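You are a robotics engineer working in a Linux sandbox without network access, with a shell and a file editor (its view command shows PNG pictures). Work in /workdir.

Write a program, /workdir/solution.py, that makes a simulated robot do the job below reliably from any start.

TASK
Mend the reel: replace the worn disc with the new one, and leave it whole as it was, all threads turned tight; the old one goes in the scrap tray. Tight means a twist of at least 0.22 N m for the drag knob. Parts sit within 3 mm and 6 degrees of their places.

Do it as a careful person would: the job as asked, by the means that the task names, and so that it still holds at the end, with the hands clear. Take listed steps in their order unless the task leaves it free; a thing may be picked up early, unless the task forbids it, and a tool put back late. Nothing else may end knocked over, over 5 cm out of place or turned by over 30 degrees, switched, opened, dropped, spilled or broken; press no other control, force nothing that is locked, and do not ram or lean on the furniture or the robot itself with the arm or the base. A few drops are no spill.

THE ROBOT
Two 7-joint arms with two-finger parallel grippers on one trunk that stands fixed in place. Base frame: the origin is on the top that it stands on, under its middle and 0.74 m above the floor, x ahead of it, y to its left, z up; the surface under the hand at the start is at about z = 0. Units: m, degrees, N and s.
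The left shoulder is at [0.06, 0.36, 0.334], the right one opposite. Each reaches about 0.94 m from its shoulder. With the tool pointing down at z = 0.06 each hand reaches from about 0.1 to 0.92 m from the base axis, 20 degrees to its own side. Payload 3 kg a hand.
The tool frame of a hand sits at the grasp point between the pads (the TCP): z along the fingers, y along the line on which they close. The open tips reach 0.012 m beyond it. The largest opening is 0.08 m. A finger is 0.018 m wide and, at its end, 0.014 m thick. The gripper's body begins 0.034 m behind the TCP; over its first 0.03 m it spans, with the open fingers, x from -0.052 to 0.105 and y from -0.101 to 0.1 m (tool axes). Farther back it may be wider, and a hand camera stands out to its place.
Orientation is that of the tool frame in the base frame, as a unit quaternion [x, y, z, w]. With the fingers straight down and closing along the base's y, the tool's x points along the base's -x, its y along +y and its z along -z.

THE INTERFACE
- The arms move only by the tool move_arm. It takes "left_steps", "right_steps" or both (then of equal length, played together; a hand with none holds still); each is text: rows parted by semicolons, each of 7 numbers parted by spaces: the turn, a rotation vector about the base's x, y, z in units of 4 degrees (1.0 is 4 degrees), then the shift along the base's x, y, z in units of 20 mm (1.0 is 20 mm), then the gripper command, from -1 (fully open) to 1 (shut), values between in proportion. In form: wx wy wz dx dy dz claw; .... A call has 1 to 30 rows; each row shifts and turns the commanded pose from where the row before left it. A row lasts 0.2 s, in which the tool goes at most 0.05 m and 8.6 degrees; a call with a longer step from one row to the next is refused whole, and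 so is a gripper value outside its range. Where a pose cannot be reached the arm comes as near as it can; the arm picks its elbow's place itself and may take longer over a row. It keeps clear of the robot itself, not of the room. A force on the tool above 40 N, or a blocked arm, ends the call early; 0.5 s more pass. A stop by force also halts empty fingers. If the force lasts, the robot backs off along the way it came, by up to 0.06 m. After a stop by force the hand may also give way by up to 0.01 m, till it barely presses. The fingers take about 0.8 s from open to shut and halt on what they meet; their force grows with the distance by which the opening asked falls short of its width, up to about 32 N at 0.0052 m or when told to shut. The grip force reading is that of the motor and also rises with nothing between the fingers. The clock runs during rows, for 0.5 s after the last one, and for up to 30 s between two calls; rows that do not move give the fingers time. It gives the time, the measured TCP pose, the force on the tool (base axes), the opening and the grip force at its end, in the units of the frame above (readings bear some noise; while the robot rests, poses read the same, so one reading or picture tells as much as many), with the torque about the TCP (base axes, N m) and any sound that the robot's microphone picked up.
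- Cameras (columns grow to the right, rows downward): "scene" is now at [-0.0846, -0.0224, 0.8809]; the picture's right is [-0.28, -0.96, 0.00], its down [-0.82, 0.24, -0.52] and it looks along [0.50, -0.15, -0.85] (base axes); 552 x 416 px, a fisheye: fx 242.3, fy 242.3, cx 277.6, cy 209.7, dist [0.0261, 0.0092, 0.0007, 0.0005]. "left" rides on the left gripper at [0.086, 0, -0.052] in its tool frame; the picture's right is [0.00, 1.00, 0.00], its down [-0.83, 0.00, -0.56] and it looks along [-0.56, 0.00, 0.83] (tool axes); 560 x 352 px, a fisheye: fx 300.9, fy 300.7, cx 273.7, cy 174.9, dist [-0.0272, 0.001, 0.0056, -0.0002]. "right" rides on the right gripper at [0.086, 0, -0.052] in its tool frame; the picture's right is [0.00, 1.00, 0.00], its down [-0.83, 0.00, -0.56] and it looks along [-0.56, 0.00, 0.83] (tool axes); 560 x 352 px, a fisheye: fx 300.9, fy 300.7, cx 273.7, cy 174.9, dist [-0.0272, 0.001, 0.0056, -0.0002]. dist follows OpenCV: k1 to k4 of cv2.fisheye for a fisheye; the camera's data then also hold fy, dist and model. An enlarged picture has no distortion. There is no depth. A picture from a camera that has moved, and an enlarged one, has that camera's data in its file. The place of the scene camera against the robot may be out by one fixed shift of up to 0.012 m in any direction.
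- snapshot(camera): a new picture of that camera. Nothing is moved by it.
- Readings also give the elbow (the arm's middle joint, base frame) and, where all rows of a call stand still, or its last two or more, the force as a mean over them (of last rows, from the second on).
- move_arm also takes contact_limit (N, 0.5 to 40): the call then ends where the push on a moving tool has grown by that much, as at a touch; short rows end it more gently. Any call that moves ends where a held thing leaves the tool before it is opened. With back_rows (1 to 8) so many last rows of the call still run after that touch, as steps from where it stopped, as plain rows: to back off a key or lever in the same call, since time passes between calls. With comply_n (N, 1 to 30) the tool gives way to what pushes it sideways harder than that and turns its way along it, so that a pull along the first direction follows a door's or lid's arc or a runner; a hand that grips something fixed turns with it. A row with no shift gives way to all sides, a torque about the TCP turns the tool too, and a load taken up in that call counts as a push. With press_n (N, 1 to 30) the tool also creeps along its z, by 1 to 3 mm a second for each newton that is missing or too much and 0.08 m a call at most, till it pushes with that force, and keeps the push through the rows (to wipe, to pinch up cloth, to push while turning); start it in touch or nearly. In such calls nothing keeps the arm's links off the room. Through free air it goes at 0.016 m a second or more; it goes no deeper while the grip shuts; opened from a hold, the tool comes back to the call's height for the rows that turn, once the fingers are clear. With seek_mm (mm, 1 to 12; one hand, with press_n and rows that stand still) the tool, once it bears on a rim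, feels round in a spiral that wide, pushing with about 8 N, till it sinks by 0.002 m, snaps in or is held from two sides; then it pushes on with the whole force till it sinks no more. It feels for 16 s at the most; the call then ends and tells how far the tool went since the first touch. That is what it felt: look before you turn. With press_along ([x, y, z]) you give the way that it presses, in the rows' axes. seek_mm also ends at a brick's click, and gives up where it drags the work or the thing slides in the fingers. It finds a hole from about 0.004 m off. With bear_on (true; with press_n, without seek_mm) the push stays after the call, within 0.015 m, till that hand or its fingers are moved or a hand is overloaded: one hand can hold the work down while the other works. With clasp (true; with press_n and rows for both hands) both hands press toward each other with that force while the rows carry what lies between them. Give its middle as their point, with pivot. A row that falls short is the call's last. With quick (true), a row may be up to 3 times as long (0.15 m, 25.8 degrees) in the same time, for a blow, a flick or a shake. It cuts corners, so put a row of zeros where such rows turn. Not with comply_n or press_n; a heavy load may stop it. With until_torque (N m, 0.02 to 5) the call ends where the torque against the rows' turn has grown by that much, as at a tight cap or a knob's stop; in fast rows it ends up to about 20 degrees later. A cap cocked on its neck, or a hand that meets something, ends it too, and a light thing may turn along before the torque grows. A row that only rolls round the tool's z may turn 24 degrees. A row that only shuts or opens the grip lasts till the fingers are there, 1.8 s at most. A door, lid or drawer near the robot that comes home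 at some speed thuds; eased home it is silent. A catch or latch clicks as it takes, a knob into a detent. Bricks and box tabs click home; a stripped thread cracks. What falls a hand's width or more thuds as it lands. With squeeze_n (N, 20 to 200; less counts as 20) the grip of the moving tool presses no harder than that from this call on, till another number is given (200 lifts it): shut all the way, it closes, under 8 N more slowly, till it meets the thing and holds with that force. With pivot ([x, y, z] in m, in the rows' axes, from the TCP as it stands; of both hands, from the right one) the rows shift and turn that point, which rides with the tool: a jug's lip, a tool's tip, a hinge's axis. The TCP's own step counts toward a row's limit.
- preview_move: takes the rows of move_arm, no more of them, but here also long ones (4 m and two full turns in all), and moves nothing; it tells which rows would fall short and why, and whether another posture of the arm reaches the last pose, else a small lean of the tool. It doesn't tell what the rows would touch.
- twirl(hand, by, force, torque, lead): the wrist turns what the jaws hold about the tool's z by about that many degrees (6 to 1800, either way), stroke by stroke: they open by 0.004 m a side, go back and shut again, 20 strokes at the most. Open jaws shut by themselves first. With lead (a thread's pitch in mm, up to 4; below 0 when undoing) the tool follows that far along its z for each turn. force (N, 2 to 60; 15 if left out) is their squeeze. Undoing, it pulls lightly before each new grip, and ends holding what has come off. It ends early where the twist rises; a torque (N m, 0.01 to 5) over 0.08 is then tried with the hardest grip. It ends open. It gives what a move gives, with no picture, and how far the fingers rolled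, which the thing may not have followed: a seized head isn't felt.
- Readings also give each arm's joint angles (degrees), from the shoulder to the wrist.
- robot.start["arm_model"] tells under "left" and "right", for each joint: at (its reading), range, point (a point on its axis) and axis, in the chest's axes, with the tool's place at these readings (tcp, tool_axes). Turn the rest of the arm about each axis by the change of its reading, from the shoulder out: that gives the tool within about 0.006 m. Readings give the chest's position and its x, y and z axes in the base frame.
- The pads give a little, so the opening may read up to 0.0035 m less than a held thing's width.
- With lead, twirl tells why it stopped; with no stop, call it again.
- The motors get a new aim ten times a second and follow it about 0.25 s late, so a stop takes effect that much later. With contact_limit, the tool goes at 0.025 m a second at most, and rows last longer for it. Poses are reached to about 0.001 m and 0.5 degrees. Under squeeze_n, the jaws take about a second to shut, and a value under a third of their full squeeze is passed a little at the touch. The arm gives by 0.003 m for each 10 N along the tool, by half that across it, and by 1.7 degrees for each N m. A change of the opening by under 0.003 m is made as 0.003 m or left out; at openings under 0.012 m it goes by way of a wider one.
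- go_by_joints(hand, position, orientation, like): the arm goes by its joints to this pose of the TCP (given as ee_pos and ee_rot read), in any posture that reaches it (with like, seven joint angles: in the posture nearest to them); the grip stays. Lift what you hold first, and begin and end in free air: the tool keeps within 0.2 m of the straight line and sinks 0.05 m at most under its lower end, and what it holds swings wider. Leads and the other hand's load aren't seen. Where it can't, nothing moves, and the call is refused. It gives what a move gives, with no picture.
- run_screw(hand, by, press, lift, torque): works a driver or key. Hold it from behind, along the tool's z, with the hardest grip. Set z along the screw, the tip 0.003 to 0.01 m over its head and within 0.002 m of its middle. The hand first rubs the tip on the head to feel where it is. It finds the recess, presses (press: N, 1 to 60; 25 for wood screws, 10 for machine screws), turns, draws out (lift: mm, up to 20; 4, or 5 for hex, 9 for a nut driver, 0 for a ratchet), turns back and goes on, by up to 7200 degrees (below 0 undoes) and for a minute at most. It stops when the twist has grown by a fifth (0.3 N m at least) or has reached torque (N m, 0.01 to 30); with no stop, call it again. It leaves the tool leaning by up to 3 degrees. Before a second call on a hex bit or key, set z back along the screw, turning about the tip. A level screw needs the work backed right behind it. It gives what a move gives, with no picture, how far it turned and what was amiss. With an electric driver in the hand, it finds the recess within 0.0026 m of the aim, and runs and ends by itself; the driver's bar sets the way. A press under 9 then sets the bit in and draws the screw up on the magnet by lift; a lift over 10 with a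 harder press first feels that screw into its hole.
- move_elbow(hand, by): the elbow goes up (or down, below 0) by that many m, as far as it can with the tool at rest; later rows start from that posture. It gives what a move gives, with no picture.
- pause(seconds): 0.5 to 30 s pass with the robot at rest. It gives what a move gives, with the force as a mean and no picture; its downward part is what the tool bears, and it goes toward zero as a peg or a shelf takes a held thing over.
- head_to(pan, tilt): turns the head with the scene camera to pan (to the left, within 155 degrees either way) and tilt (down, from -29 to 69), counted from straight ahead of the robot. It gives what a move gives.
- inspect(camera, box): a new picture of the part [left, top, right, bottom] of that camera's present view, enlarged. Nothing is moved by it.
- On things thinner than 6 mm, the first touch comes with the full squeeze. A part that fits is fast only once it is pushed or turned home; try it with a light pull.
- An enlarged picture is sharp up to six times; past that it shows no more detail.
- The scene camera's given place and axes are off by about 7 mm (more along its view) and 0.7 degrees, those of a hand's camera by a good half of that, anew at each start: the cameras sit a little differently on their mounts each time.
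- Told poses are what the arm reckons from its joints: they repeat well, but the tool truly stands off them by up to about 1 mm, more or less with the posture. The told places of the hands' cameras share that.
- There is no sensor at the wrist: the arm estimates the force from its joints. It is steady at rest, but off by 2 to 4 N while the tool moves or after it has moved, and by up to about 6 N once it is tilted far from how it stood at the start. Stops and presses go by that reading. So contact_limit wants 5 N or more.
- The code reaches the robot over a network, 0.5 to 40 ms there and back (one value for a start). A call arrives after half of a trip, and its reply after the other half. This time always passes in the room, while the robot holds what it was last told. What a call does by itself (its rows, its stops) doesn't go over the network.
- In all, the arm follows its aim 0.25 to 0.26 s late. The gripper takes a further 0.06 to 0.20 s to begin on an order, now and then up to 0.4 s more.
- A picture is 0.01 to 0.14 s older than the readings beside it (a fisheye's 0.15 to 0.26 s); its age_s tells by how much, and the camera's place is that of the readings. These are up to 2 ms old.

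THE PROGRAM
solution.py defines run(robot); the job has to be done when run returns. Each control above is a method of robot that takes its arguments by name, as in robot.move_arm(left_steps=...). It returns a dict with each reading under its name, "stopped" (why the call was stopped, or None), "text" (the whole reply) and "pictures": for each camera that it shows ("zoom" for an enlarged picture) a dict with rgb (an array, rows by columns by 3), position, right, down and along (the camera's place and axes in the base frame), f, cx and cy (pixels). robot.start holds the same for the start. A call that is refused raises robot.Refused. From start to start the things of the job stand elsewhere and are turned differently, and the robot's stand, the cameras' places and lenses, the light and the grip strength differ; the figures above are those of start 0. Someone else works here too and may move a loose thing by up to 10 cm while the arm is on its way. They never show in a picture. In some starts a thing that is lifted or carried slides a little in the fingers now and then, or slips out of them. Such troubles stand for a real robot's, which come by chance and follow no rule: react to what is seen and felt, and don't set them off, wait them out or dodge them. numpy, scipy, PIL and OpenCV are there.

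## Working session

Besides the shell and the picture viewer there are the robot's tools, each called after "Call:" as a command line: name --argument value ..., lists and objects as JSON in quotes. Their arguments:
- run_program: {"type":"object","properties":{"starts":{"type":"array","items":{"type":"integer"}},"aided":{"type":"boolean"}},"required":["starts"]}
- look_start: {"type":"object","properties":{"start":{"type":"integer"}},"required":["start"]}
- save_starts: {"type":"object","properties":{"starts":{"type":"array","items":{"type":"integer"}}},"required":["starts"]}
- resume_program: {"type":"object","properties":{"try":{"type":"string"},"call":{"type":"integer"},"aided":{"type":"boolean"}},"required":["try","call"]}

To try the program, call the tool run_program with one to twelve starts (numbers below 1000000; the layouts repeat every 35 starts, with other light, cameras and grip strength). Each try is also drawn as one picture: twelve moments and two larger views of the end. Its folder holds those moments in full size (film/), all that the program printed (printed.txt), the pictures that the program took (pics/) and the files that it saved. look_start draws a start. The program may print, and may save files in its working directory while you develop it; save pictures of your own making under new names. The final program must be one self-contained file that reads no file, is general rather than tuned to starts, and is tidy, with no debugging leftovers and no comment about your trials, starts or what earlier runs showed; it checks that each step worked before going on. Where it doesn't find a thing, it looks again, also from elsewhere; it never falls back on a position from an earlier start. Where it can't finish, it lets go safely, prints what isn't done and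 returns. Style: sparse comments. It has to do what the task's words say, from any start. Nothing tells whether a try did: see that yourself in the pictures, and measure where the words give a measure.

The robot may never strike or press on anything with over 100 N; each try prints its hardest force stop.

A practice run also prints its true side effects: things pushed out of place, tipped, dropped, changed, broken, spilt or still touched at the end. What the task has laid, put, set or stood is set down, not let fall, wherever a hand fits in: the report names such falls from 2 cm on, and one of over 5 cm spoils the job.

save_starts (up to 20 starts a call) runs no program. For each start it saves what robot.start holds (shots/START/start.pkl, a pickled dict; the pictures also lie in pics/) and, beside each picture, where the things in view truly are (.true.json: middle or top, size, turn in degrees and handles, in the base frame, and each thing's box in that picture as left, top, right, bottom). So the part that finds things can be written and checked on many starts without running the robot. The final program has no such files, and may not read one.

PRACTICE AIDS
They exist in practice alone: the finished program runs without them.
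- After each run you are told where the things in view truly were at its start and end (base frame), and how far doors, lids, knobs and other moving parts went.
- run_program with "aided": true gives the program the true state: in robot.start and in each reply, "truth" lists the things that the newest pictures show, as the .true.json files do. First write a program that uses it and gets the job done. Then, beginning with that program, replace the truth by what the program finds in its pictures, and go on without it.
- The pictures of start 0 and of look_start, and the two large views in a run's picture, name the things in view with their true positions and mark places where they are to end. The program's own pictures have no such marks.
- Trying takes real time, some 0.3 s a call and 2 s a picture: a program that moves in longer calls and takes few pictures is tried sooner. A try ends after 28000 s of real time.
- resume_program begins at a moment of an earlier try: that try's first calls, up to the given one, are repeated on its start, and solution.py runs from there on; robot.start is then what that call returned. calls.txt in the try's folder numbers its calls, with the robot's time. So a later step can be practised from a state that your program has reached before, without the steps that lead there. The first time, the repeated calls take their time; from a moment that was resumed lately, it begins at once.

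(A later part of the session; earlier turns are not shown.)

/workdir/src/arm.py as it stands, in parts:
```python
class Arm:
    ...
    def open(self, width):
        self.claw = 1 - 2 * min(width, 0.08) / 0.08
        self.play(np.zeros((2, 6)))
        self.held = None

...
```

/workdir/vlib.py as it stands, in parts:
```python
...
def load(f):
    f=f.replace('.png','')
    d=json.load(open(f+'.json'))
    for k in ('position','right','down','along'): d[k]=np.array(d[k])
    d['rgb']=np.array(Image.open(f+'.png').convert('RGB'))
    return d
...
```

```bash
cd /workdir && cat dev.py aided.py fake.py vlib.py
```

```text
import time as _time
class Log:
    def __init__(s,robot):
        s.r=robot; s.start=robot.start; s.Refused=robot.Refused; s.f=open('log.txt','w'); s.n=0; s.last=robot.start; s.T={}; s.seen={}
        if 'arm_model' not in s.start: s.start['arm_model']=ARM_MODEL
        s.note_truth(robot.start)
    def note(s,*a):
        s.f.write('>> '+' '.join(str(np.round(x,4).tolist()) if isinstance(x,(np.ndarray,float,np.floating)) else str(x) for x in a)+'\n'); s.f.flush()
    def note_truth(s,r):
        out=[]
        for t in r.get('truth') or []:
            s.T[t['name']]=t; d=f"{t['name']} {t.get('centre',t.get('top'))} y{t['yaw']} t{t.get('tilt')}"
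            if s.seen.get(t['name'])!=d: out.append(d); s.seen[t['name']]=d
        if out: s.f.write('      TRUTH '+'; '.join(out)+'\n')
    def __getattr__(s,name):
        fn=getattr(s.r,name)
        def call(**k):
            s.n+=1
            try: r=fn(**k)
            except s.Refused as e:
                s.f.write(f'#{s.n} {name} {str(k)[:200]} REFUSED {e}\n'); s.f.flush(); raise
            h=k.get('hand') or ('right' if 'right_steps' in k else 'left')
            kk=' '.join(f'{b.count(";")+1}r' if a.endswith('_steps') else f'{a}={b}' for a,b in k.items())
            if h+'_ee_pos' in r:
                s.last=r; M=Rotation.from_quat(r[h+'_ee_rot']).as_matrix()
                e=np.degrees([np.arctan2(M[1,0],M[0,0]),np.arcsin(M[2,0]),np.arcsin(M[2,1])])
                extra=[l for l in r['text'].split('\n') if not l.startswith(('time_s','left_','right_','chest','head pan')) and 'joints allow' not in l]
                s.f.write(f"#{s.n} {name[:5]} {h[0]} {kk} t{r['time_s']} {r[h+'_ee_pos']} [{e[0]:.1f} {e[1]:.1f} {e[2]:.1f}] F{r[h+'_ft_force']} Tz{r[h+'_ft_torque'][2]} o{r[h+'_opening']} g{r[h+'_gripper_force']} {' | '.join(extra)[:260]}\n".replace(', ',' '))
            else:
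                s.f.write(f"#{s.n} {name} {kk} {r['text'][:200] if name=='preview_move' else ''}\n")
            s.note_truth(r)
            for c,p in (r.get('pictures') or {}).items():
                import pickle
                pickle.dump(dict(pic={**p,'rgb':cv2.imencode('.png',p['rgb'])[1]},truth=r.get('truth'),camera=k.get('camera'),tag=getattr(Log,'tag',''),last={a:b for a,b in s.last.items() if a.startswith(('left_','right_'))}),open(f'p{s.n:04d}.pkl','wb'))
            s.f.flush()
            return r
        return call
ARM_MODEL={'left': {'at': [22.03, 14.46, 4.6, 104.49, -1.36, 61.12, 27.06], 'range': [[-164.0, 164.0], [-99.0, 99.0], [-164.0, 164.0], [6.0, 174.0], [-164.0, 164.0], [-33.0, 179.0], [-209.0, 119.0]], 'point': [[0.06, 0.36, 0.0], [0.06, 0.36, 0.0], [0.1332, 0.3304, 0.306], [0.2045, 0.2944, 0.2855], [0.5401, 0.1247, 0.1721], [0.5401, 0.1247, 0.1721], [0.6184, 0.0846, 0.065]], 'axis': [[0.0, 0.0, -1.0], [0.375, 0.927, 0.0], [-0.2316, 0.0937, -0.9683], [0.4459, 0.8949, -0.02], [-0.7792, 0.399, 0.4834], [0.4562, 0.8899, 0.0007], [0.0001, -0.0008, 1.0]], 'slides': [False, False, False, False, False, False, False], 'tcp': [0.6183, 0.0847, -0.035], 'tool_axes': [[-1.0, 0.0014, 0.0001], [0.0014, 1.0, 0.0008], [-0.0001, 0.0008, -1.0]]}, 'right': {'at': [2.94, -28.69, -0.79, 142.36, -0.52, 66.32, 2.53], 'range': [[-164.0, 164.0], [-99.0, 99.0], [-164.0, 164.0], [6.0, 174.0], [-164.0, 164.0], [-33.0, 179.0], [-209.0, 119.0]], 'point': [[0.06, -0.36, 0.0], [0.06, -0.36, 0.0], [-0.0915, -0.3678, 0.2772], [-0.0192, -0.3652, 0.3168], [0.3653, -0.3496, 0.2382], [0.3653, -0.3496, 0.2382], [0.4533, -0.346, 0.1313]], 'axis': [[0.0, 0.0, 1.0], [-0.0512, 0.9987, 0.0], [-0.4795, -0.0246, 0.8772], [-0.0391, 0.9992, 0.0066], [0.9151, 0.0385, -0.4014], [-0.0428, 0.9991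, -0.0017], [0.0004, -0.0017, -1.0]], 'slides': [False, False, False, False, False, False, False], 'tcp': [0.4533, -0.3462, 0.0313], 'tool_axes': [[-1.0, 0.0014, -0.0004], [0.0014, 1.0, -0.0017], [0.0004, -0.0017, -1.0]]}}
NAMES={KNOB:'drag knob',COLLAR:'brass collar',CRANK:'reel crank',SPOOL:'line spool',WORN:'worn disc',NEW:'new disc'}
AHEAD=0.004
def grasp(part,xy,foot,yaw,lean=None):
    lean=part.lean if lean is None else lean
    return np.r_[local([*xy[:2],yaw],-AHEAD*(lean>0)),foot+part.grip,yaw,lean]
class Job:
    def __init__(s,robot):
        s.robot=robot; rd=dict(robot.start)
        s.left,s.right=Arm(robot,'left',rd),Arm(robot,'right',rd)
        s.bench=Bench([s.left,s.right]); s.note=robot.note
    def pic(s,cam,box,tag):
        Log.tag=tag
        return s.robot.inspect(camera=cam,box=box) if box else s.robot.snapshot(camera=cam)
    def true(s,name):
        t=s.robot.T[name]; return np.array([*t.get('centre',t.get('top'))[:2],t['yaw']])
    def rest(s,arm):
        if np.linalg.norm(arm.pose[:3]-REST[arm.name])>0.02:
            s.bench.reach(arm,[[[*REST[arm.name],y,0]] for y in (150,180,210)],0.08)
    def survey(s):
        B=s.bench
        s.left.readings.update(s.robot.head_to(pan=-15,tilt=69))
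        s.pic('scene',None,'scene'); s.pic('scene',[153,85,403,335],'overview0')
        B.reel=s.true('line spool')+[0,0,90]; l=s.true('leaflet')+[0,0,90]; B.leaflet=np.r_[local(l,-0.0965),l[2]]
        B.tray=s.true('scrap'); B.loose[NEW]=s.true('new disc')
        B.bare=np.array([(x,y) for x in np.arange(0.04,0.55,0.02) for y in np.arange(-0.4,0.36,0.02)])
        s.rest(s.right)
        r=s.pic('scene',[153,85,403,335],'overview')
        s.pic('scene',[223,155,333,265],'reel')
    def inhand(s,arm,part,tag):
        s.pic(arm.name,[154,112,394,352],tag+' '+part.name)
        t=s.robot.T[NAMES[part]]; p=arm.pose; d=np.array(t['centre'])-p[:3]
        s.note('inhand',tag,part.name,np.round(local([0,0,-p[3]],*d[:2])*1000,1),'foot',round((t['foot_top_z'][0]-p[2]+part.grip)*1000,1),'tilt',t['tilt'],'yaw',round(wrap(t['yaw']-p[3])))
    def hold(s,arm,part):
        arm.shut()
        if not arm.grips(part): raise Trouble('no grip '+part.name)
        arm.held=part
    def unscrew(s):
        L,B=s.left,s.bench; x,y,a=B.reel; z=KNOB.seat+KNOB.grip
        k=s.true('drag knob')[2]
        L.open(0.056)
        g=B.reach(L,[[[x,y,0.16,w+180,0],[x,y,0.16,w,0],[x,y,z,w,0],[x,y,z,w+180,0]] for w in k+np.arange(0,360,60)],0.056,without=['reel'])
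        w=g[1,3]
        for dw,zz in ((180,0.16),(90,0.19),(0,0.15)):
            L.move([x,y,zz,w+dw,0]); s.pic('left',[144,40,404,300],'calib')
        L.lower(g[2])
        for i in range(20):
            L.shut(25)
            if not L.grips(KNOB): raise Trouble('knob grip')
            L.play([[0,0,20,0,0,PITCH/18]]*9)
            z0=L.pose[2]
            L.play([[0,0,0,0,0,0.0014]]*2+[[0]*6])
            if L.pose[2]>z0+0.0016: break
            L.play([[0,0,0,0,0,-0.0028]]); L.open(0.054)
            d=np.r_[x,y,z+(i+1)*PITCH/2]-L.pose[:3]; turn=-((L.pose[3]-w)%360)
            L.play([[0,0,turn/9,*(d/9)]]*9)
        s.note('strokes',i+1)
        L.held=KNOB; s.inhand(L,KNOB,'gripped')
        L.move([x,y,SPINDLE_TIP+0.02+KNOB.grip,L.pose[3],0],0.004,contact_limit=12); B.stack.pop()
    def yaws(s,part):
        a=s.bench.reel[2]
        if part is CRANK: return s.crank+np.array([0,180]),0
        if part.lean: 
            d=np.array([0,-10,10,-20,20]); return np.r_[a+90+d,a-90+d],np.tile(abs(d)/30,2)
        return a+np.arange(0,360,30),0
    def over_reel(s,part):
        B=s.bench; yaws,costs=s.yaws(part)
        return B.reach(s.left,[[grasp(part,B.reel,SPINDLE_TIP+0.022,w),grasp(part,B.reel,part.seat,w)] for w in yaws],part.width+0.008,costs,['reel'])
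    def take_off(s,part):
        L,B=s.left,s.bench
        L.open(part.width+(0.007 if part.lean else 0.012))
        g=s.over_reel(part)
        s.pic('left',[144,60,404,320],'stack '+part.name)
        s.note('lower',L.lower(g[1]))
        s.hold(L,part); s.inhand(L,part,'gripped')
        s.note('lift',L.move(g[0],0.005,contact_limit=15)); B.stack.pop()
    def set_down(s,arm,part,goal):
        arm.move(raised(goal,0.01),contact_limit=8)
        s.inhand(arm,part,'carried')
        arm.move(raised(goal,-0.004),0.001,contact_limit=5)
        s.note('down',part.name,(arm.pose[2]-goal[2])*1000)
        arm.open(part.width+0.008); arm.move(raised(arm.pose,0.06),0.01)
    def park(s,arm,part,lean=None):
        B=s.bench; s.inhand(arm,part,'lifted')
        places,costs=B.free_spots(part)
        d=np.linalg.norm(places[:,:2]-SHOULDER['left'],axis=1); k=(d>0.36)&(d<0.76)
        if part.lean: k&=np.linalg.norm(places[:,:2]-SHOULDER['right'],axis=1)>0.25
        places,costs=places[k][:3000],costs[k][:3000]
        g=B.reach(arm,[[grasp(part,p,0.06,p[2],lean),grasp(part,p,0,p[2],lean)] for p in places],part.width+0.016,costs)
        s.set_down(arm,part,g[1]); B.loose[part]=g[1][[0,1,3]]
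        s.pic(arm.name,[134,35,414,315],'table '+part.name)
    def pick(s,arm,part):
        B=s.bench; arm.open(part.width+0.014)
        for _ in range(4):
            p=B.loose[part]
            yaws=p[2]+np.arange(0,360,180 if part is CRANK else 60 if part is KNOB else 15)
            g=B.reach(arm,[[grasp(part,p,0.06,w),grasp(part,p,0,w)] for w in yaws],part.width+0.014,without=[part])
            s.pic(arm.name,[134,35,414,315],'table '+part.name)
            B.loose[part]=s.true(NAMES[part])
            if np.linalg.norm(B.loose[part][:2]-p[:2])>0.005: s.note('MOVED',p,B.loose[part]); continue
            w=g[1,3]+(wrap(B.loose[part][2]-g[1,3],180 if part is CRANK else 60) if part in (CRANK,KNOB) else 0)
            s.note('lower',arm.lower(grasp(part,B.loose[part],0,w)))
            arm.shut()
            if arm.grips(part): break
            arm.open(part.width+0.014); arm.move(g[0]); s.pic(arm.name,None,'lost '+part.name); B.loose[part]=s.true(NAMES[part])
        else: raise Trouble('pick')
        arm.held=part; del B.loose[part]; s.inhand(arm,part,'gripped')
        arm.move(raised(arm.pose,0.06),0.01); s.inhand(arm,part,'lifted')
    def fit(s,part):
        L,B=s.left,s.bench
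        g=s.over_reel(part); s.inhand(L,part,'carried')
        L.lower(raised(g[1],SPINDLE_TIP+0.003-part.seat))
        for _ in range(3):
            L.move(raised(g[1],-0.004),0.002,contact_limit=8)
            s.note('fit',part.name,(L.pose[:3]-g[1,:3])*1000)
            if L.pose[2]<g[1,2]+0.002: break
        else: s.inhand(L,part,'jam'); raise Trouble('jam')
        s.inhand(L,part,'seated')
        L.open(part.width+0.007); L.move(g[0],0.01); B.stack.append(part)
        s.pic('left',[144,60,404,320],'stack '+part.name)
    def scrap(s,arm):
        B=s.bench
        for _ in range(2):
            spots=[(local(B.tray,u,v),np.hypot(u,v)) for u in (-0.015,0,0.015) for v in (-0.008,0,0.008)]
            g=B.reach(arm,[[grasp(WORN,p,0.06,w),grasp(WORN,p,TRAY_FLOOR,w)] for p,_ in spots for w in range(0,360,10)],WORN.width+0.007,np.repeat([c*5 for _,c in spots],36))
            s.pic(arm.name,None,'tray'); t=s.true('scrap'); moved=np.linalg.norm(t[:2]-B.tray[:2])>0.003; B.tray=t
            if not moved: break
        s.set_down(arm,WORN,g[1]); s.pic(arm.name,None,'in tray')
    def run(s):
        L,R,B=s.left,s.right,s.bench
        s.survey(); s.crank=s.true('reel crank')[2]
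        s.unscrew(); s.park(L,KNOB)
        for part in (COLLAR,CRANK,SPOOL): s.take_off(part); s.park(L,part)
        s.note('STAGE worn'); s.take_off(WORN); s.inhand(L,WORN,'lifted')
        try: s.scrap(L)
        except OutOfReach:
            s.note('RELAY worn'); s.park(L,WORN); s.rest(L); s.pick(R,WORN); s.scrap(R); s.rest(R)
        try: s.pick(L,NEW)
        except OutOfReach:
            s.note('RELAY new'); s.rest(L); s.pick(R,NEW); s.park(R,NEW); s.rest(R); s.pick(L,NEW)
        s.fit(NEW)
        for part in (SPOOL,CRANK,COLLAR): s.pick(L,part); s.fit(part)
        s.pick(L,KNOB)
        x,y,a=B.reel; z=KNOB.seat+KNOB.grip
        g=B.reach(L,[[[x,y,0.15,w+180,0],[x,y,z,w+180,0],[x,y,z,w,0]] for w in np.arange(0,360,30)],0.056,without=['reel'])
        s.inhand(L,KNOB,'carried')
        L.lower(raised(g[1],0.012))
        s.note('STAGE screw')
def run(robot):
    R=Log(robot)
    try: Job(R).run()
    except Trouble as e: print('TROUBLE',R.n,e); R.note('TROUBLE',e)
# kinematic stand-in for the robot, to test the planning offline
import pickle, json, sys, time, os, numpy as np
from scipy.spatial.transform import Rotation
sys.path.insert(0,'/workdir')
import solution as S
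class Fake:
    class Refused(Exception): pass
    def __init__(s,n):
        s.start=pickle.load(open(f'/workdir/shots/{n}/start.pkl','rb')); T={}
        for c in ['scene','left','right']:
            for o in json.load(open(f'/workdir/shots/{n}/pics/000_{c}.true.json'))['things']: T.setdefault(o['name'],o)
        s.start['truth']=list(T.values()); s.st={k:v for k,v in s.start.items() if k not in('pictures','truth')}; s.st['text']=''
        s.C={h:S.Chain(s.start['arm_model'][h],np.array(s.start['chest position'])) for h in ('left','right')}
    def sim(s,k):
        h='left' if 'left_steps' in k else 'right'
        rows=np.array([[float(v) for v in r.split()] for r in k[h+'_steps'].split(';')])
        p=np.array(s.st[h+'_ee_pos']); R=Rotation.from_quat(s.st[h+'_ee_rot']); P=[]
        for r in rows:
            n=int(max(np.linalg.norm(r[:3])/3,np.linalg.norm(r[3:6])/2))+1
            for i in range(n):
                p=p+r[3:6]*0.02/n; R=Rotation.from_rotvec(r[:3]*4/n,degrees=True)*R; x=R.as_matrix()[:,0]
                P.append([*p,np.degrees(np.arctan2(x[1],x[0])),np.degrees(np.arcsin(x[2]))])
        Q,m=s.C[h].follow(np.radians(s.st[h+'_joint angles']),np.array(P)[None])
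        return h,p,R,Q[0,-1],m.max(),rows
    def move_arm(s,**k):
        h,p,R,q,m,rows=s.sim(k)
        assert len(rows)<=30 and np.linalg.norm(rows[:,3:6],axis=1).max()<2.5
        s.st.update({h+'_ee_pos':p.round(4).tolist(),h+'_ee_rot':R.as_quat().tolist(),h+'_joint angles':np.degrees(q).tolist()}); s.st['time_s']+=0.2*len(rows)+0.5
        return dict(s.st)
    def preview_move(s,**k):
        r=s.sim(k); assert len(r[5])<=30
        return {'text':'every row is in reach' if r[4]<0.003 else 'short'}
    def head_to(s,**k): return dict(s.st)
    def inspect(s,**k): return {'text':''}
    snapshot=inspect

def draw(B,f):
    import cv2
    X,Y=np.meshgrid(np.arange(0.62,-0.12,-0.002),np.arange(0.45,-0.52,-0.002),indexing='ij'); P=np.stack([X,Y],-1)
    im=np.full(X.shape+(3,),230,np.uint8)
    for b in sorted(B.blocks()+B.mast+[b for a in B.arms for b in a.foot],key=lambda b:b[2]):
        im[S.flat_gap(P,b)<=0.001]=(200-min(b[2],0.3)*600,100,min(b[2],0.3)*800)
    for a in B.arms:
        for b in a.chain.balls(a.joints,S.hand_balls(0.04)): cv2.circle(im,(int((0.45-b[1])/0.002),int((0.62-b[0])/0.002)),int(b[3]/0.002),(170,170,170),1)
    cv2.imwrite(f,im)
def debug_plan():
    p0=S.Bench.plan
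    def plan(s,arm,goals,opening,costs=0,without=()):
        try: return p0(s,arm,goals,opening,costs,without)
        except S.OutOfReach:
            import traceback
            r=s.rank(arm,goals,costs,S.hand_balls(opening),without) if len(goals) else []
            print('   fail',arm.name,[f.name for f in traceback.extract_stack()][3:-2],arm.held and arm.held.name,[getattr(w,'name',w) for w in without],'goals',len(goals),'ranked',len(r),arm.pose.round(3),r[0].round(3).tolist() if r else '')
            raise
    S.Bench.plan=plan
if __name__=='__main__':
    S.Arm.grips=lambda s,p:True
    S.Job.inhand=lambda *a:None
    t0=S.Job.true; debug_plan()
    S.Job.true=lambda s,n: next((v for p,v in s.bench.loose.items() if S.NAMES[p]==n),None) if any(S.NAMES[p]==n for p in s.bench.loose) else t0(s,n)
    for n in sys.argv[1:]:
        os.makedirs(f'/workdir/tmp/f{n}',exist_ok=True); os.chdir(f'/workdir/tmp/f{n}')
        t=time.time(); F=Fake(n); J=S.Job(S.Log(F)); e='ok'
        try: J.run()
        except S.Trouble as x: e=x
        draw(J.bench,'end.png')
        print(n,e,round(time.time()-t),round(F.st['time_s']),[l.strip() for l in open('log.txt') if 'RELAY' in l],flush=True)
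import json, numpy as np, cv2
from PIL import Image
from scipy.spatial.transform import Rotation as Rot
def load(f):
    f=f.replace('.png','')
    d=json.load(open(f+'.json'))
    for k in ('position','right','down','along'): d[k]=np.array(d[k])
    d['rgb']=np.array(Image.open(f+'.png').convert('RGB'))
    return d
def proj(d,P):
    c=(np.asarray(P,float)-d['position'])@np.array([d['right'],d['down'],d['along']]).T
    if d.get('model')=='fisheye':
        r=np.hypot(c[...,0],c[...,1])+1e-12; t=np.arctan2(r,c[...,2]); k=d['dist']
        s=t*(1+k[0]*t**2+k[1]*t**4+k[2]*t**6+k[3]*t**8)/r
    else: s=1/c[...,2]
    return np.stack([d['cx']+d['f']*s*c[...,0],d['cy']+d.get('fy',d['f'])*s*c[...,1]],-1)
def ray(d,uv):
    uv=np.asarray(uv,float)
    v=(uv[...,0:1]-d['cx'])/d['f']*d['right']+(uv[...,1:2]-d['cy'])/d['f']*d['down']+d['along']
    return v/np.linalg.norm(v,axis=-1,keepdims=True)
def plane(d,uv,z):
    v=ray(d,uv); return d['position']+v*(z-d['position'][2])/v[...,2:3]
from scipy.optimize import least_squares
def fixed(d,m):
    A=np.array([d['right'],d['down'],d['along']]).T
    B=A@Rot.from_rotvec(m[3:6]).as_matrix()
    return dict(d,position=d['position']+A@m[:3],right=B[:,0],down=B[:,1],along=B[:,2])
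def ortho(d,c,z,half,res):
    n=int(round(half/res)); a=np.arange(-n,n+1)*res
    X,Y=np.meshgrid(c[0]+a,c[1]-a)
    uv=proj(d,np.stack([X,Y,X*0+z],-1)).astype(np.float32)
    return cv2.remap(d['rgb'],uv[...,0],uv[...,1],cv2.INTER_LINEAR),X,Y
def dots(d,c,z):
    res=0.00025
    im,X,Y=ortho(d,c,z,0.056,res); f=cv2.GaussianBlur(im.astype(np.float32),(0,0),1)
    y=(np.minimum(f[...,0],f[...,1])-f[...,2])/(f.max(-1)+15)
    m=((y>0.2)&(f[...,1]>0.82*f[...,0])).astype(np.uint8)
    n,l,st,ce=cv2.connectedComponentsWithStats(m)
    out=[]
    for i in range(1,n):
        r=np.sqrt(st[i,4]/np.pi)*res
        if 0.0045<r<0.0075:
            P=np.stack([X[l==i],Y[l==i]],1); e=np.sqrt(np.linalg.eigvalsh(np.cov(P.T)))*2
            if e[0]>0.96*r and e[1]<1.04*r: out.append((proj(d,[*P.mean(0),z]),P.mean(0),r))
    return out
def tri(views):
    A=np.zeros((3,3));b=np.zeros(3)
    for d,uv in views:
        v=ray(d,uv);M=np.eye(3)-np.outer(v,v);A+=M;b+=M@d['position']
    return np.linalg.solve(A,b)
```

View /workdir/start0/pics/000_scene.png

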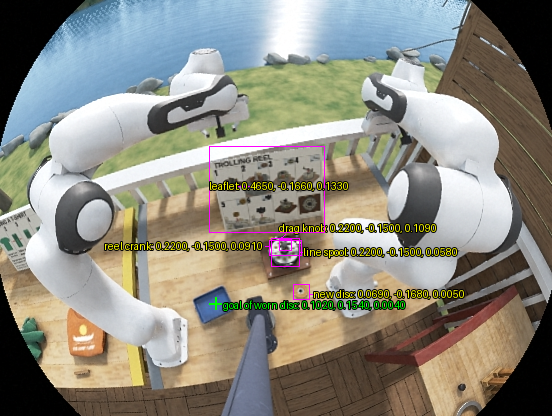

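```bash
cd /workdir && python3 -c "
import json
L=json.load(open('layouts.json'))
import numpy as np
for k,v in (L.items() if isinstance(L,dict) else enumerate(L)): print(k,v)
"; nproc; free -g; ls runs runs/008_start1; cat mont.py
```

```text
0 {'reel': [0.22, -0.15, -90.0], 'disc': [0.069, -0.168, -173.0], 'tray': [0.102, 0.154, -78.0], 'leaf': [0.465, -0.166, -95.0]}
1 {'reel': [0.32, -0.2, -90.0], 'disc': [0.301, -0.385, 143.0], 'tray': [0.214, -0.006, -91.0], 'leaf': [0.579, -0.105, -95.0]}
2 {'reel': [0.297, -0.127, -45.0], 'disc': [0.462, -0.243, 115.0], 'tray': [0.144, 0.111, -49.0], 'leaf': [0.5, -0.01, -38.0]}
3 {'reel': [0.22, -0.1, -90.0], 'disc': [0.263, -0.276, 101.0], 'tray': [0.133, 0.118, -85.0], 'leaf': [0.434, -0.16, -93.0]}
4 {'reel': [0.17, -0.05, -90.0], 'disc': [0.246, -0.245, 45.0], 'tray': [0.063, 0.164, -65.0], 'leaf': [0.439, -0.113, -98.0]}
5 {'reel': [0.226, -0.057, -45.0], 'disc': [0.342, -0.146, -17.0], 'tray': [0.108, 0.183, -46.0], 'leaf': [0.485, 0.072, -44.0]}
6 {'reel': [0.27, -0.05, -90.0], 'disc': [0.242, -0.196, 130.0], 'tray': [0.129, 0.121, -128.0], 'leaf': [0.508, -0.026, -98.0]}
7 {'reel': [0.22, -0.1, -90.0], 'disc': [0.039, -0.213, -21.0], 'tray': [0.079, 0.172, -111.0], 'leaf': [0.499, -0.191, -82.0]}
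8 {'reel': [0.297, -0.127, -45.0], 'disc': [0.267, -0.296, -72.0], 'tray': [0.103, 0.065, -40.0], 'leaf': [0.378, 0.13, -47.0]}
9 {'reel': [0.27, -0.15, -90.0], 'disc': [0.302, -0.419, 123.0], 'tray': [0.242, 0.05, -97.0], 'leaf': [0.514, -0.28, -93.0]}
10 {'reel': [0.226, -0.057, -45.0], 'disc': [0.319, -0.186, 179.0], 'tray': [0.024, 0.165, -76.0], 'leaf': [0.413, 0.13, -46.0]}
11 {'reel': [0.226, -0.127, -45.0], 'disc': [0.364, -0.214, 151.0], 'tray': [0.133, 0.045, -61.0], 'leaf': [0.366, 0.104, -50.0]}
12 {'reel': [0.22, -0.1, -90.0], 'disc': [0.232, -0.284, -54.0], 'tray': [0.108, 0.152, -60.0], 'leaf': [0.487, 0.009, -95.0]}
13 {'reel': [0.32, -0.2, -90.0], 'disc': [0.273, -0.346, -172.0], 'tray': [0.264, 0.033, -81.0], 'leaf': [0.562, -0.218, -102.0]}
14 {'reel': [0.297, -0.127, -45.0], 'disc': [0.342, -0.276, 162.0], 'tray': [0.105, 0.095, -30.0], 'leaf': [0.487, 0.063, -44.0]}
15 {'reel': [0.297, -0.127, -45.0], 'disc': [0.291, -0.336, 58.0], 'tray': [0.113, 0.152, -30.0], 'leaf': [0.46, 0.108, -54.0]}
16 {'reel': [0.226, -0.057, -45.0], 'disc': [0.356, -0.165, -72.0], 'tray': [0.074, 0.165, -20.0], 'leaf': [0.424, 0.134, -48.0]}
17 {'reel': [0.226, -0.057, -45.0], 'disc': [0.39, -0.141, -154.0], 'tray': [0.005, 0.197, -9.0], 'leaf': [0.407, 0.137, -34.0]}
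18 {'reel': [0.32, -0.2, -90.0], 'disc': [0.149, -0.209, 154.0], 'tray': [0.278, -0.021, -96.0], 'leaf': [0.539, -0.187, -94.0]}
19 {'reel': [0.17, -0.15, -90.0], 'disc': [0.288, -0.399, 5.0], 'tray': [0.149, 0.125, -58.0], 'leaf': [0.46, -0.066, -89.0]}
2
               total        used        free      shared  buff/cache   available
Mem:               3           0           3           0           0           3
Swap:              0           0           0
runs:
002_start0
003_start6
004_start6
005_start6
006_start6
007_start6
008_start1

runs/008_start1:
calls.txt
film
film.png
log.txt
pics
printed.txt
solution.py
import sys
from PIL import Image, ImageDraw
def mont(files,out,cols=3,scale=1.0,label=True):
    ims=[Image.open(f).convert('RGB') if isinstance(f,str) else Image.fromarray(f) for f in files]
    ims=[i.resize((int(i.width*scale),int(i.height*scale)),Image.LANCZOS) for i in ims]
    w=max(i.width for i in ims);h=max(i.height for i in ims)
    rows=(len(ims)+cols-1)//cols
    M=Image.new('RGB',(w*cols,h*rows))
    for k,i in enumerate(ims):
        M.paste(i,(w*(k%cols),h*(k//cols)))
        if label and isinstance(files[k],str):
            ImageDraw.Draw(M).text((w*(k%cols)+3,h*(k//cols)+3),files[k].replace('runs/','').replace('pics/','').replace('.png',''),fill=(255,255,0))
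    M.save(out)
if __name__=='__main__':
    mont(sys.argv[4:],sys.argv[1],int(sys.argv[2]),float(sys.argv[3]))
```

```bash
cd /workdir && cat src/head.py src/kin.py src/arm.py src/plan.py dev.py aided.py > solution.py && python3 -c "import solution"
```

```text
(no output)
```

Call:
run_program --starts '[1]' --aided true

```text
start 1: the program ran to its end; ended at 185 s after 117 calls; force stops 1, the hardest at 55 N; side effects: tr knob is still touched; picture: runs/009_start1/film.png
truly, at the start (base frame, m): new disc middle [0.301, -0.385, 0.005], turned 143.0 degrees; line spool middle [0.32, -0.2, 0.058], turned -90.0 degrees; reel crank middle [0.32, -0.2, 0.091], turned -90.0 degrees; brass collar middle [0.32, -0.2, 0.092], turned -90.0 degrees; drag knob middle [0.32, -0.2, 0.109], turned -90.0 degrees; scrap top [0.214, -0.006, 0.004], turned -91.0 degrees; leaflet middle [0.579, -0.105, 0.133], turned -95.0 degrees
truly, at the end (base frame, m): new disc middle [0.301, -0.385, 0.005], turned 143.0 degrees; line spool middle [0.32, -0.2, 0.058], turned -90.0 degrees; reel crank middle [0.32, -0.2, 0.091], turned -90.0 degrees; brass collar middle [0.32, -0.2, 0.092], turned -90.0 degrees; drag knob middle [0.348, -0.054, 0.07], turned 75.0 degrees; scrap top [0.214, -0.006, 0.004], turned -91.0 degrees; scrap tray middle [0.214, -0.006, 0.011], turned -91.0 degrees; leaflet middle [0.579, -0.105, 0.133], turned -95.0 degrees
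TROUBLE 117 the drag knob left the fingers
```

```bash
cd /workdir; head -32 runs/009_start1/log.txt | cut -c1-260; echo ...; tail -32 runs/009_start1/log.txt | cut -c1-330
```

```text
      TRUTH new disc [0.301, -0.385, 0.005] y143.0 t0; line spool [0.32, -0.2, 0.058] y-90.0 t0; reel crank [0.32, -0.2, 0.091] y-90.0 t0; brass collar [0.32, -0.2, 0.092] y-90.0 t0; drag knob [0.32, -0.2, 0.109] y-90.0 t0; scrap [0.214, -0.006, 0.004] y-91.0 
#1 head_ l pan=-15 tilt=69 t1.3 [0.521 -0.0464 0.381] [180.0 0.0 0.0] F[0.0 -0.1 0.0] Tz-0.01 o0.08 g0.1 
#2 snapshot camera=scene 
#3 inspect camera=scene box=[153, 85, 403, 335] 
#4 preview_move 6r every row is in reach
#5 move_ r 11r t4.2 [0.28 -0.5802 0.4398] [180.0 0.0 0.1] F[-0.8 -1.5 0.7] Tz-0.04 o0.08 g0.1 
#6 inspect camera=scene box=[153, 85, 403, 335] 
#7 inspect camera=scene box=[223, 155, 333, 265] 
#8 move_ l 2r t5.6 [0.5209 -0.0466 0.381] [180.0 0.0 0.0] F[0.3 0.0 0.3] Tz-0.05 o0.0559 g0.0 
#9 preview_move 15r every row is in reach
#10 move_ l 19r t10.1 [0.3202 -0.2001 0.1599] [150.1 0.0 0.1] F[-0.3 1.2 0.6] Tz0.0 o0.0559 g0.0 
      TRUTH scrap tray [0.214, -0.006, 0.011] y-91.0 t0
#11 move_ l 2r t11.0 [0.3203 -0.2001 0.1602] [150.1 0.0 0.1] F[-0.3 1.2 0.7] Tz-0.01 o0.0559 g0.0 
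#12 inspect camera=left box=[144, 40, 404, 300] 
#13 move_ l 14r t14.3 [0.3201 -0.1998 0.1904] [59.7 -0.1 -0.1] F[0.5 1.6 -0.2] Tz0.08 o0.0559 g0.0 
#14 inspect camera=left box=[144, 40, 404, 300] 
#15 move_ l 13r t17.5 [0.3201 -0.1997 0.1496] [-29.9 0.3 -0.2] F[-0.2 -0.2 1.8] Tz0.08 o0.0559 g0.2 
#16 inspect camera=left box=[144, 40, 404, 300] 
#17 move_ l 8r contact_limit=8 t19.7 [0.3201 -0.1994 0.1243] [-29.7 -0.4 -0.0] F[0.3 0.5 1.8] Tz0.18 o0.0559 g0.1 
#18 move_ l 2r contact_limit=8 t20.6 [0.3198 -0.2005 0.1212] [-30.3 0.2 -0.1] F[1.7 1.3 1.6] Tz0.08 o0.0559 g0.1 
#19 move_ l 2r contact_limit=8 t21.5 [0.3204 -0.1993 0.1189] [-30.2 -0.2 0.1] F[1.3 0.7 0.8] Tz0.05 o0.0559 g0.0 
#20 move_ l 3r squeeze_n=25 t23.2 [0.3201 -0.1997 0.1189] [-30.2 -0.2 0.1] F[1.4 1.3 1.8] Tz0.22 o0.0398 g22.0 
#21 move_ l 9r t25.6 [0.32 -0.1996 0.1192] [150.1 -0.1 0.0] F[0.4 0.7 1.0] Tz0.09 o0.0398 g21.6 
      TRUTH drag knob [0.32, -0.2, 0.11] y90.0 t0
#22 move_ l 3r t26.7 [0.32 -0.1996 0.1193] [150.1 -0.1 0.0] F[2.0 -2.2 -5.8] Tz0.09 o0.0398 g21.8 
#23 move_ l 1r t27.4 [0.32 -0.1996 0.1192] [150.0 -0.1 0.0] F[0.6 1.0 0.8] Tz0.08 o0.0398 g21.7 
#24 move_ l 2r t28.9 [0.32 -0.1996 0.1192] [150.0 -0.1 0.0] F[1.4 1.0 0.8] Tz0.06 o0.0538 g0.1 
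#25 move_ l 9r t31.3 [0.32 -0.1997 0.1198] [-30.3 0.1 0.1] F[0.0 0.1 -1.0] Tz0.05 o0.0538 g0.0 
#26 move_ l 3r squeeze_n=25 t33.0 [0.3202 -0.1998 0.1196] [-30.0 0.1 0.1] F[0.0 0.1 0.0] Tz0.04 o0.0398 g21.7 
#27 move_ l 9r t35.3 [0.3197 -0.1995 0.12] [150.1 0.1 0.1] F[-3.5 0.9 0.2] Tz0.02 o0.0398 g21.3 
      TRUTH drag knob [0.32, -0.2, 0.11] y-90.0 t0
#28 move_ l 3r t36.5 [0.3197 -0.1995 0.12] [150.2 0.1 0.1] F[0.0 -2.6 -4.2] Tz0.01 o0.0398 g21.6 
...
      TRUTH drag knob [0.321, -0.2, 0.116] y-92.0 t4
#101 move_ l 1r t159.9 [0.319 -0.1992 0.1268] [149.6 0.6 0.4] F[-11.3 12.7 6.2] Tz0.26 o0.0393 g21.4 
      TRUTH drag knob [0.321, -0.2, 0.116] y-91.0 t4
#102 move_ l 2r t161.6 [0.3188 -0.1991 0.1268] [149.7 0.6 0.5] F[0.2 0.7 0.3] Tz-0.01 o0.0545 g0.1 
      TRUTH drag knob [0.32, -0.2, 0.115] y-91.0 t0
#103 move_ l 9r t163.9 [0.3238 -0.2023 0.1252] [-30.6 0.0 0.0] F[0.6 -0.3 0.6] Tz0.06 o0.0545 g0.1 
#104 move_ l 3r squeeze_n=25 t165.8 [0.3245 -0.2024 0.1251] [-30.3 0.0 0.0] F[0.5 -0.3 0.5] Tz-0.01 o0.0396 g21.9 
#105 move_ l 9r t168.3 [0.3188 -0.1994 0.125] [149.7 0.6 0.4] F[-14.0 12.7 3.1] Tz0.06 o0.0396 g21.7 
      TRUTH drag knob [0.321, -0.2, 0.116] y90.0 t3
#106 move_ l 3r t169.5 [0.3189 -0.1993 0.1257] [149.9 0.8 0.3] F[-12.7 10.5 -1.3] Tz0.14 o0.0396 g22.5 
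      TRUTH drag knob [0.321, -0.2, 0.117] y90.0 t3
#107 move_ l 1r t170.2 [0.3192 -0.1994 0.1249] [149.9 0.7 0.3] F[-13.8 12.5 4.1] Tz0.07 o0.0396 g22.1 
      TRUTH drag knob [0.321, -0.2, 0.116] y90.0 t3
#108 move_ l 2r t171.9 [0.319 -0.1993 0.1249] [150.0 0.7 0.4] F[-0.1 0.6 0.5] Tz-0.02 o0.0536 g0.1 
      TRUTH drag knob [0.32, -0.2, 0.115] y89.0 t0
#109 move_ l 9r t174.3 [0.3261 -0.203 0.1273] [-30.5 0.1 0.2] F[-1.9 0.5 -0.8] Tz0.03 o0.0536 g0.0 
      TRUTH drag knob [0.32, -0.2, 0.115] y69.0 t0
#110 move_ l 3r squeeze_n=25 t175.9 [0.3252 -0.2029 0.127] [-30.1 0.1 0.2] F[-0.9 0.7 -0.4] Tz0.15 o0.0419 g21.7 
#111 move_ l 9r t177.8 [0.3338 -0.1881 0.1257] [53.7 0.8 -0.8] F[-2.2 5.9 2.3] Tz-0.03 o0.026 g21.5 stops so far: 1 the hardest at 55 N | stopped in row 6 (left hand): the force on the tool passed its limit at 55 N (the readings are from after the stop); the commanded pose is now the measured one
#112 move_ l 3r t178.9 [0.3333 -0.1877 0.1292] [53.7 0.9 -0.5] F[0.2 -0.2 -0.5] Tz0.05 o0.026 g21.0 stops so far: 1 the hardest at 55 N
      TRUTH drag knob [0.319, -0.199, 0.119] y69.0 t0
>> strokes 16
#113 inspect camera=left box=[154, 112, 394, 352] 
>> inhand gripped drag knob [-17.6, 4.8] foot -1.7 tilt 0 yaw 15
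#114 move_ l 8r contact_limit=12 t181.1 [0.3201 -0.1998 0.1476] [53.7 -0.1 -0.1] F[1.2 0.8 -0.8] Tz-0.02 o0.026 g21.1 stops so far: 1 the hardest at 55 N
      TRUTH drag knob [0.306, -0.212, 0.137] y69.0 t1
#115 inspect camera=left box=[154, 112, 394, 352] 
>> inhand lifted drag knob [-18.2, 4.2] foot -2.1 tilt 1 yaw 15
#116 preview_move 12r every row is in reach
#117 move_ l 15r t185.1 [0.3605 -0.0404 0.0804] [59.7 -0.2 -0.3] F[-0.5 1.2 1.1] Tz0.08 o0.026 g20.7 stops so far: 1 the hardest at 55 N
      TRUTH drag knob [0.348, -0.054, 0.07] y75.0 t1
>> TROUBLE the drag knob left the fingers
```

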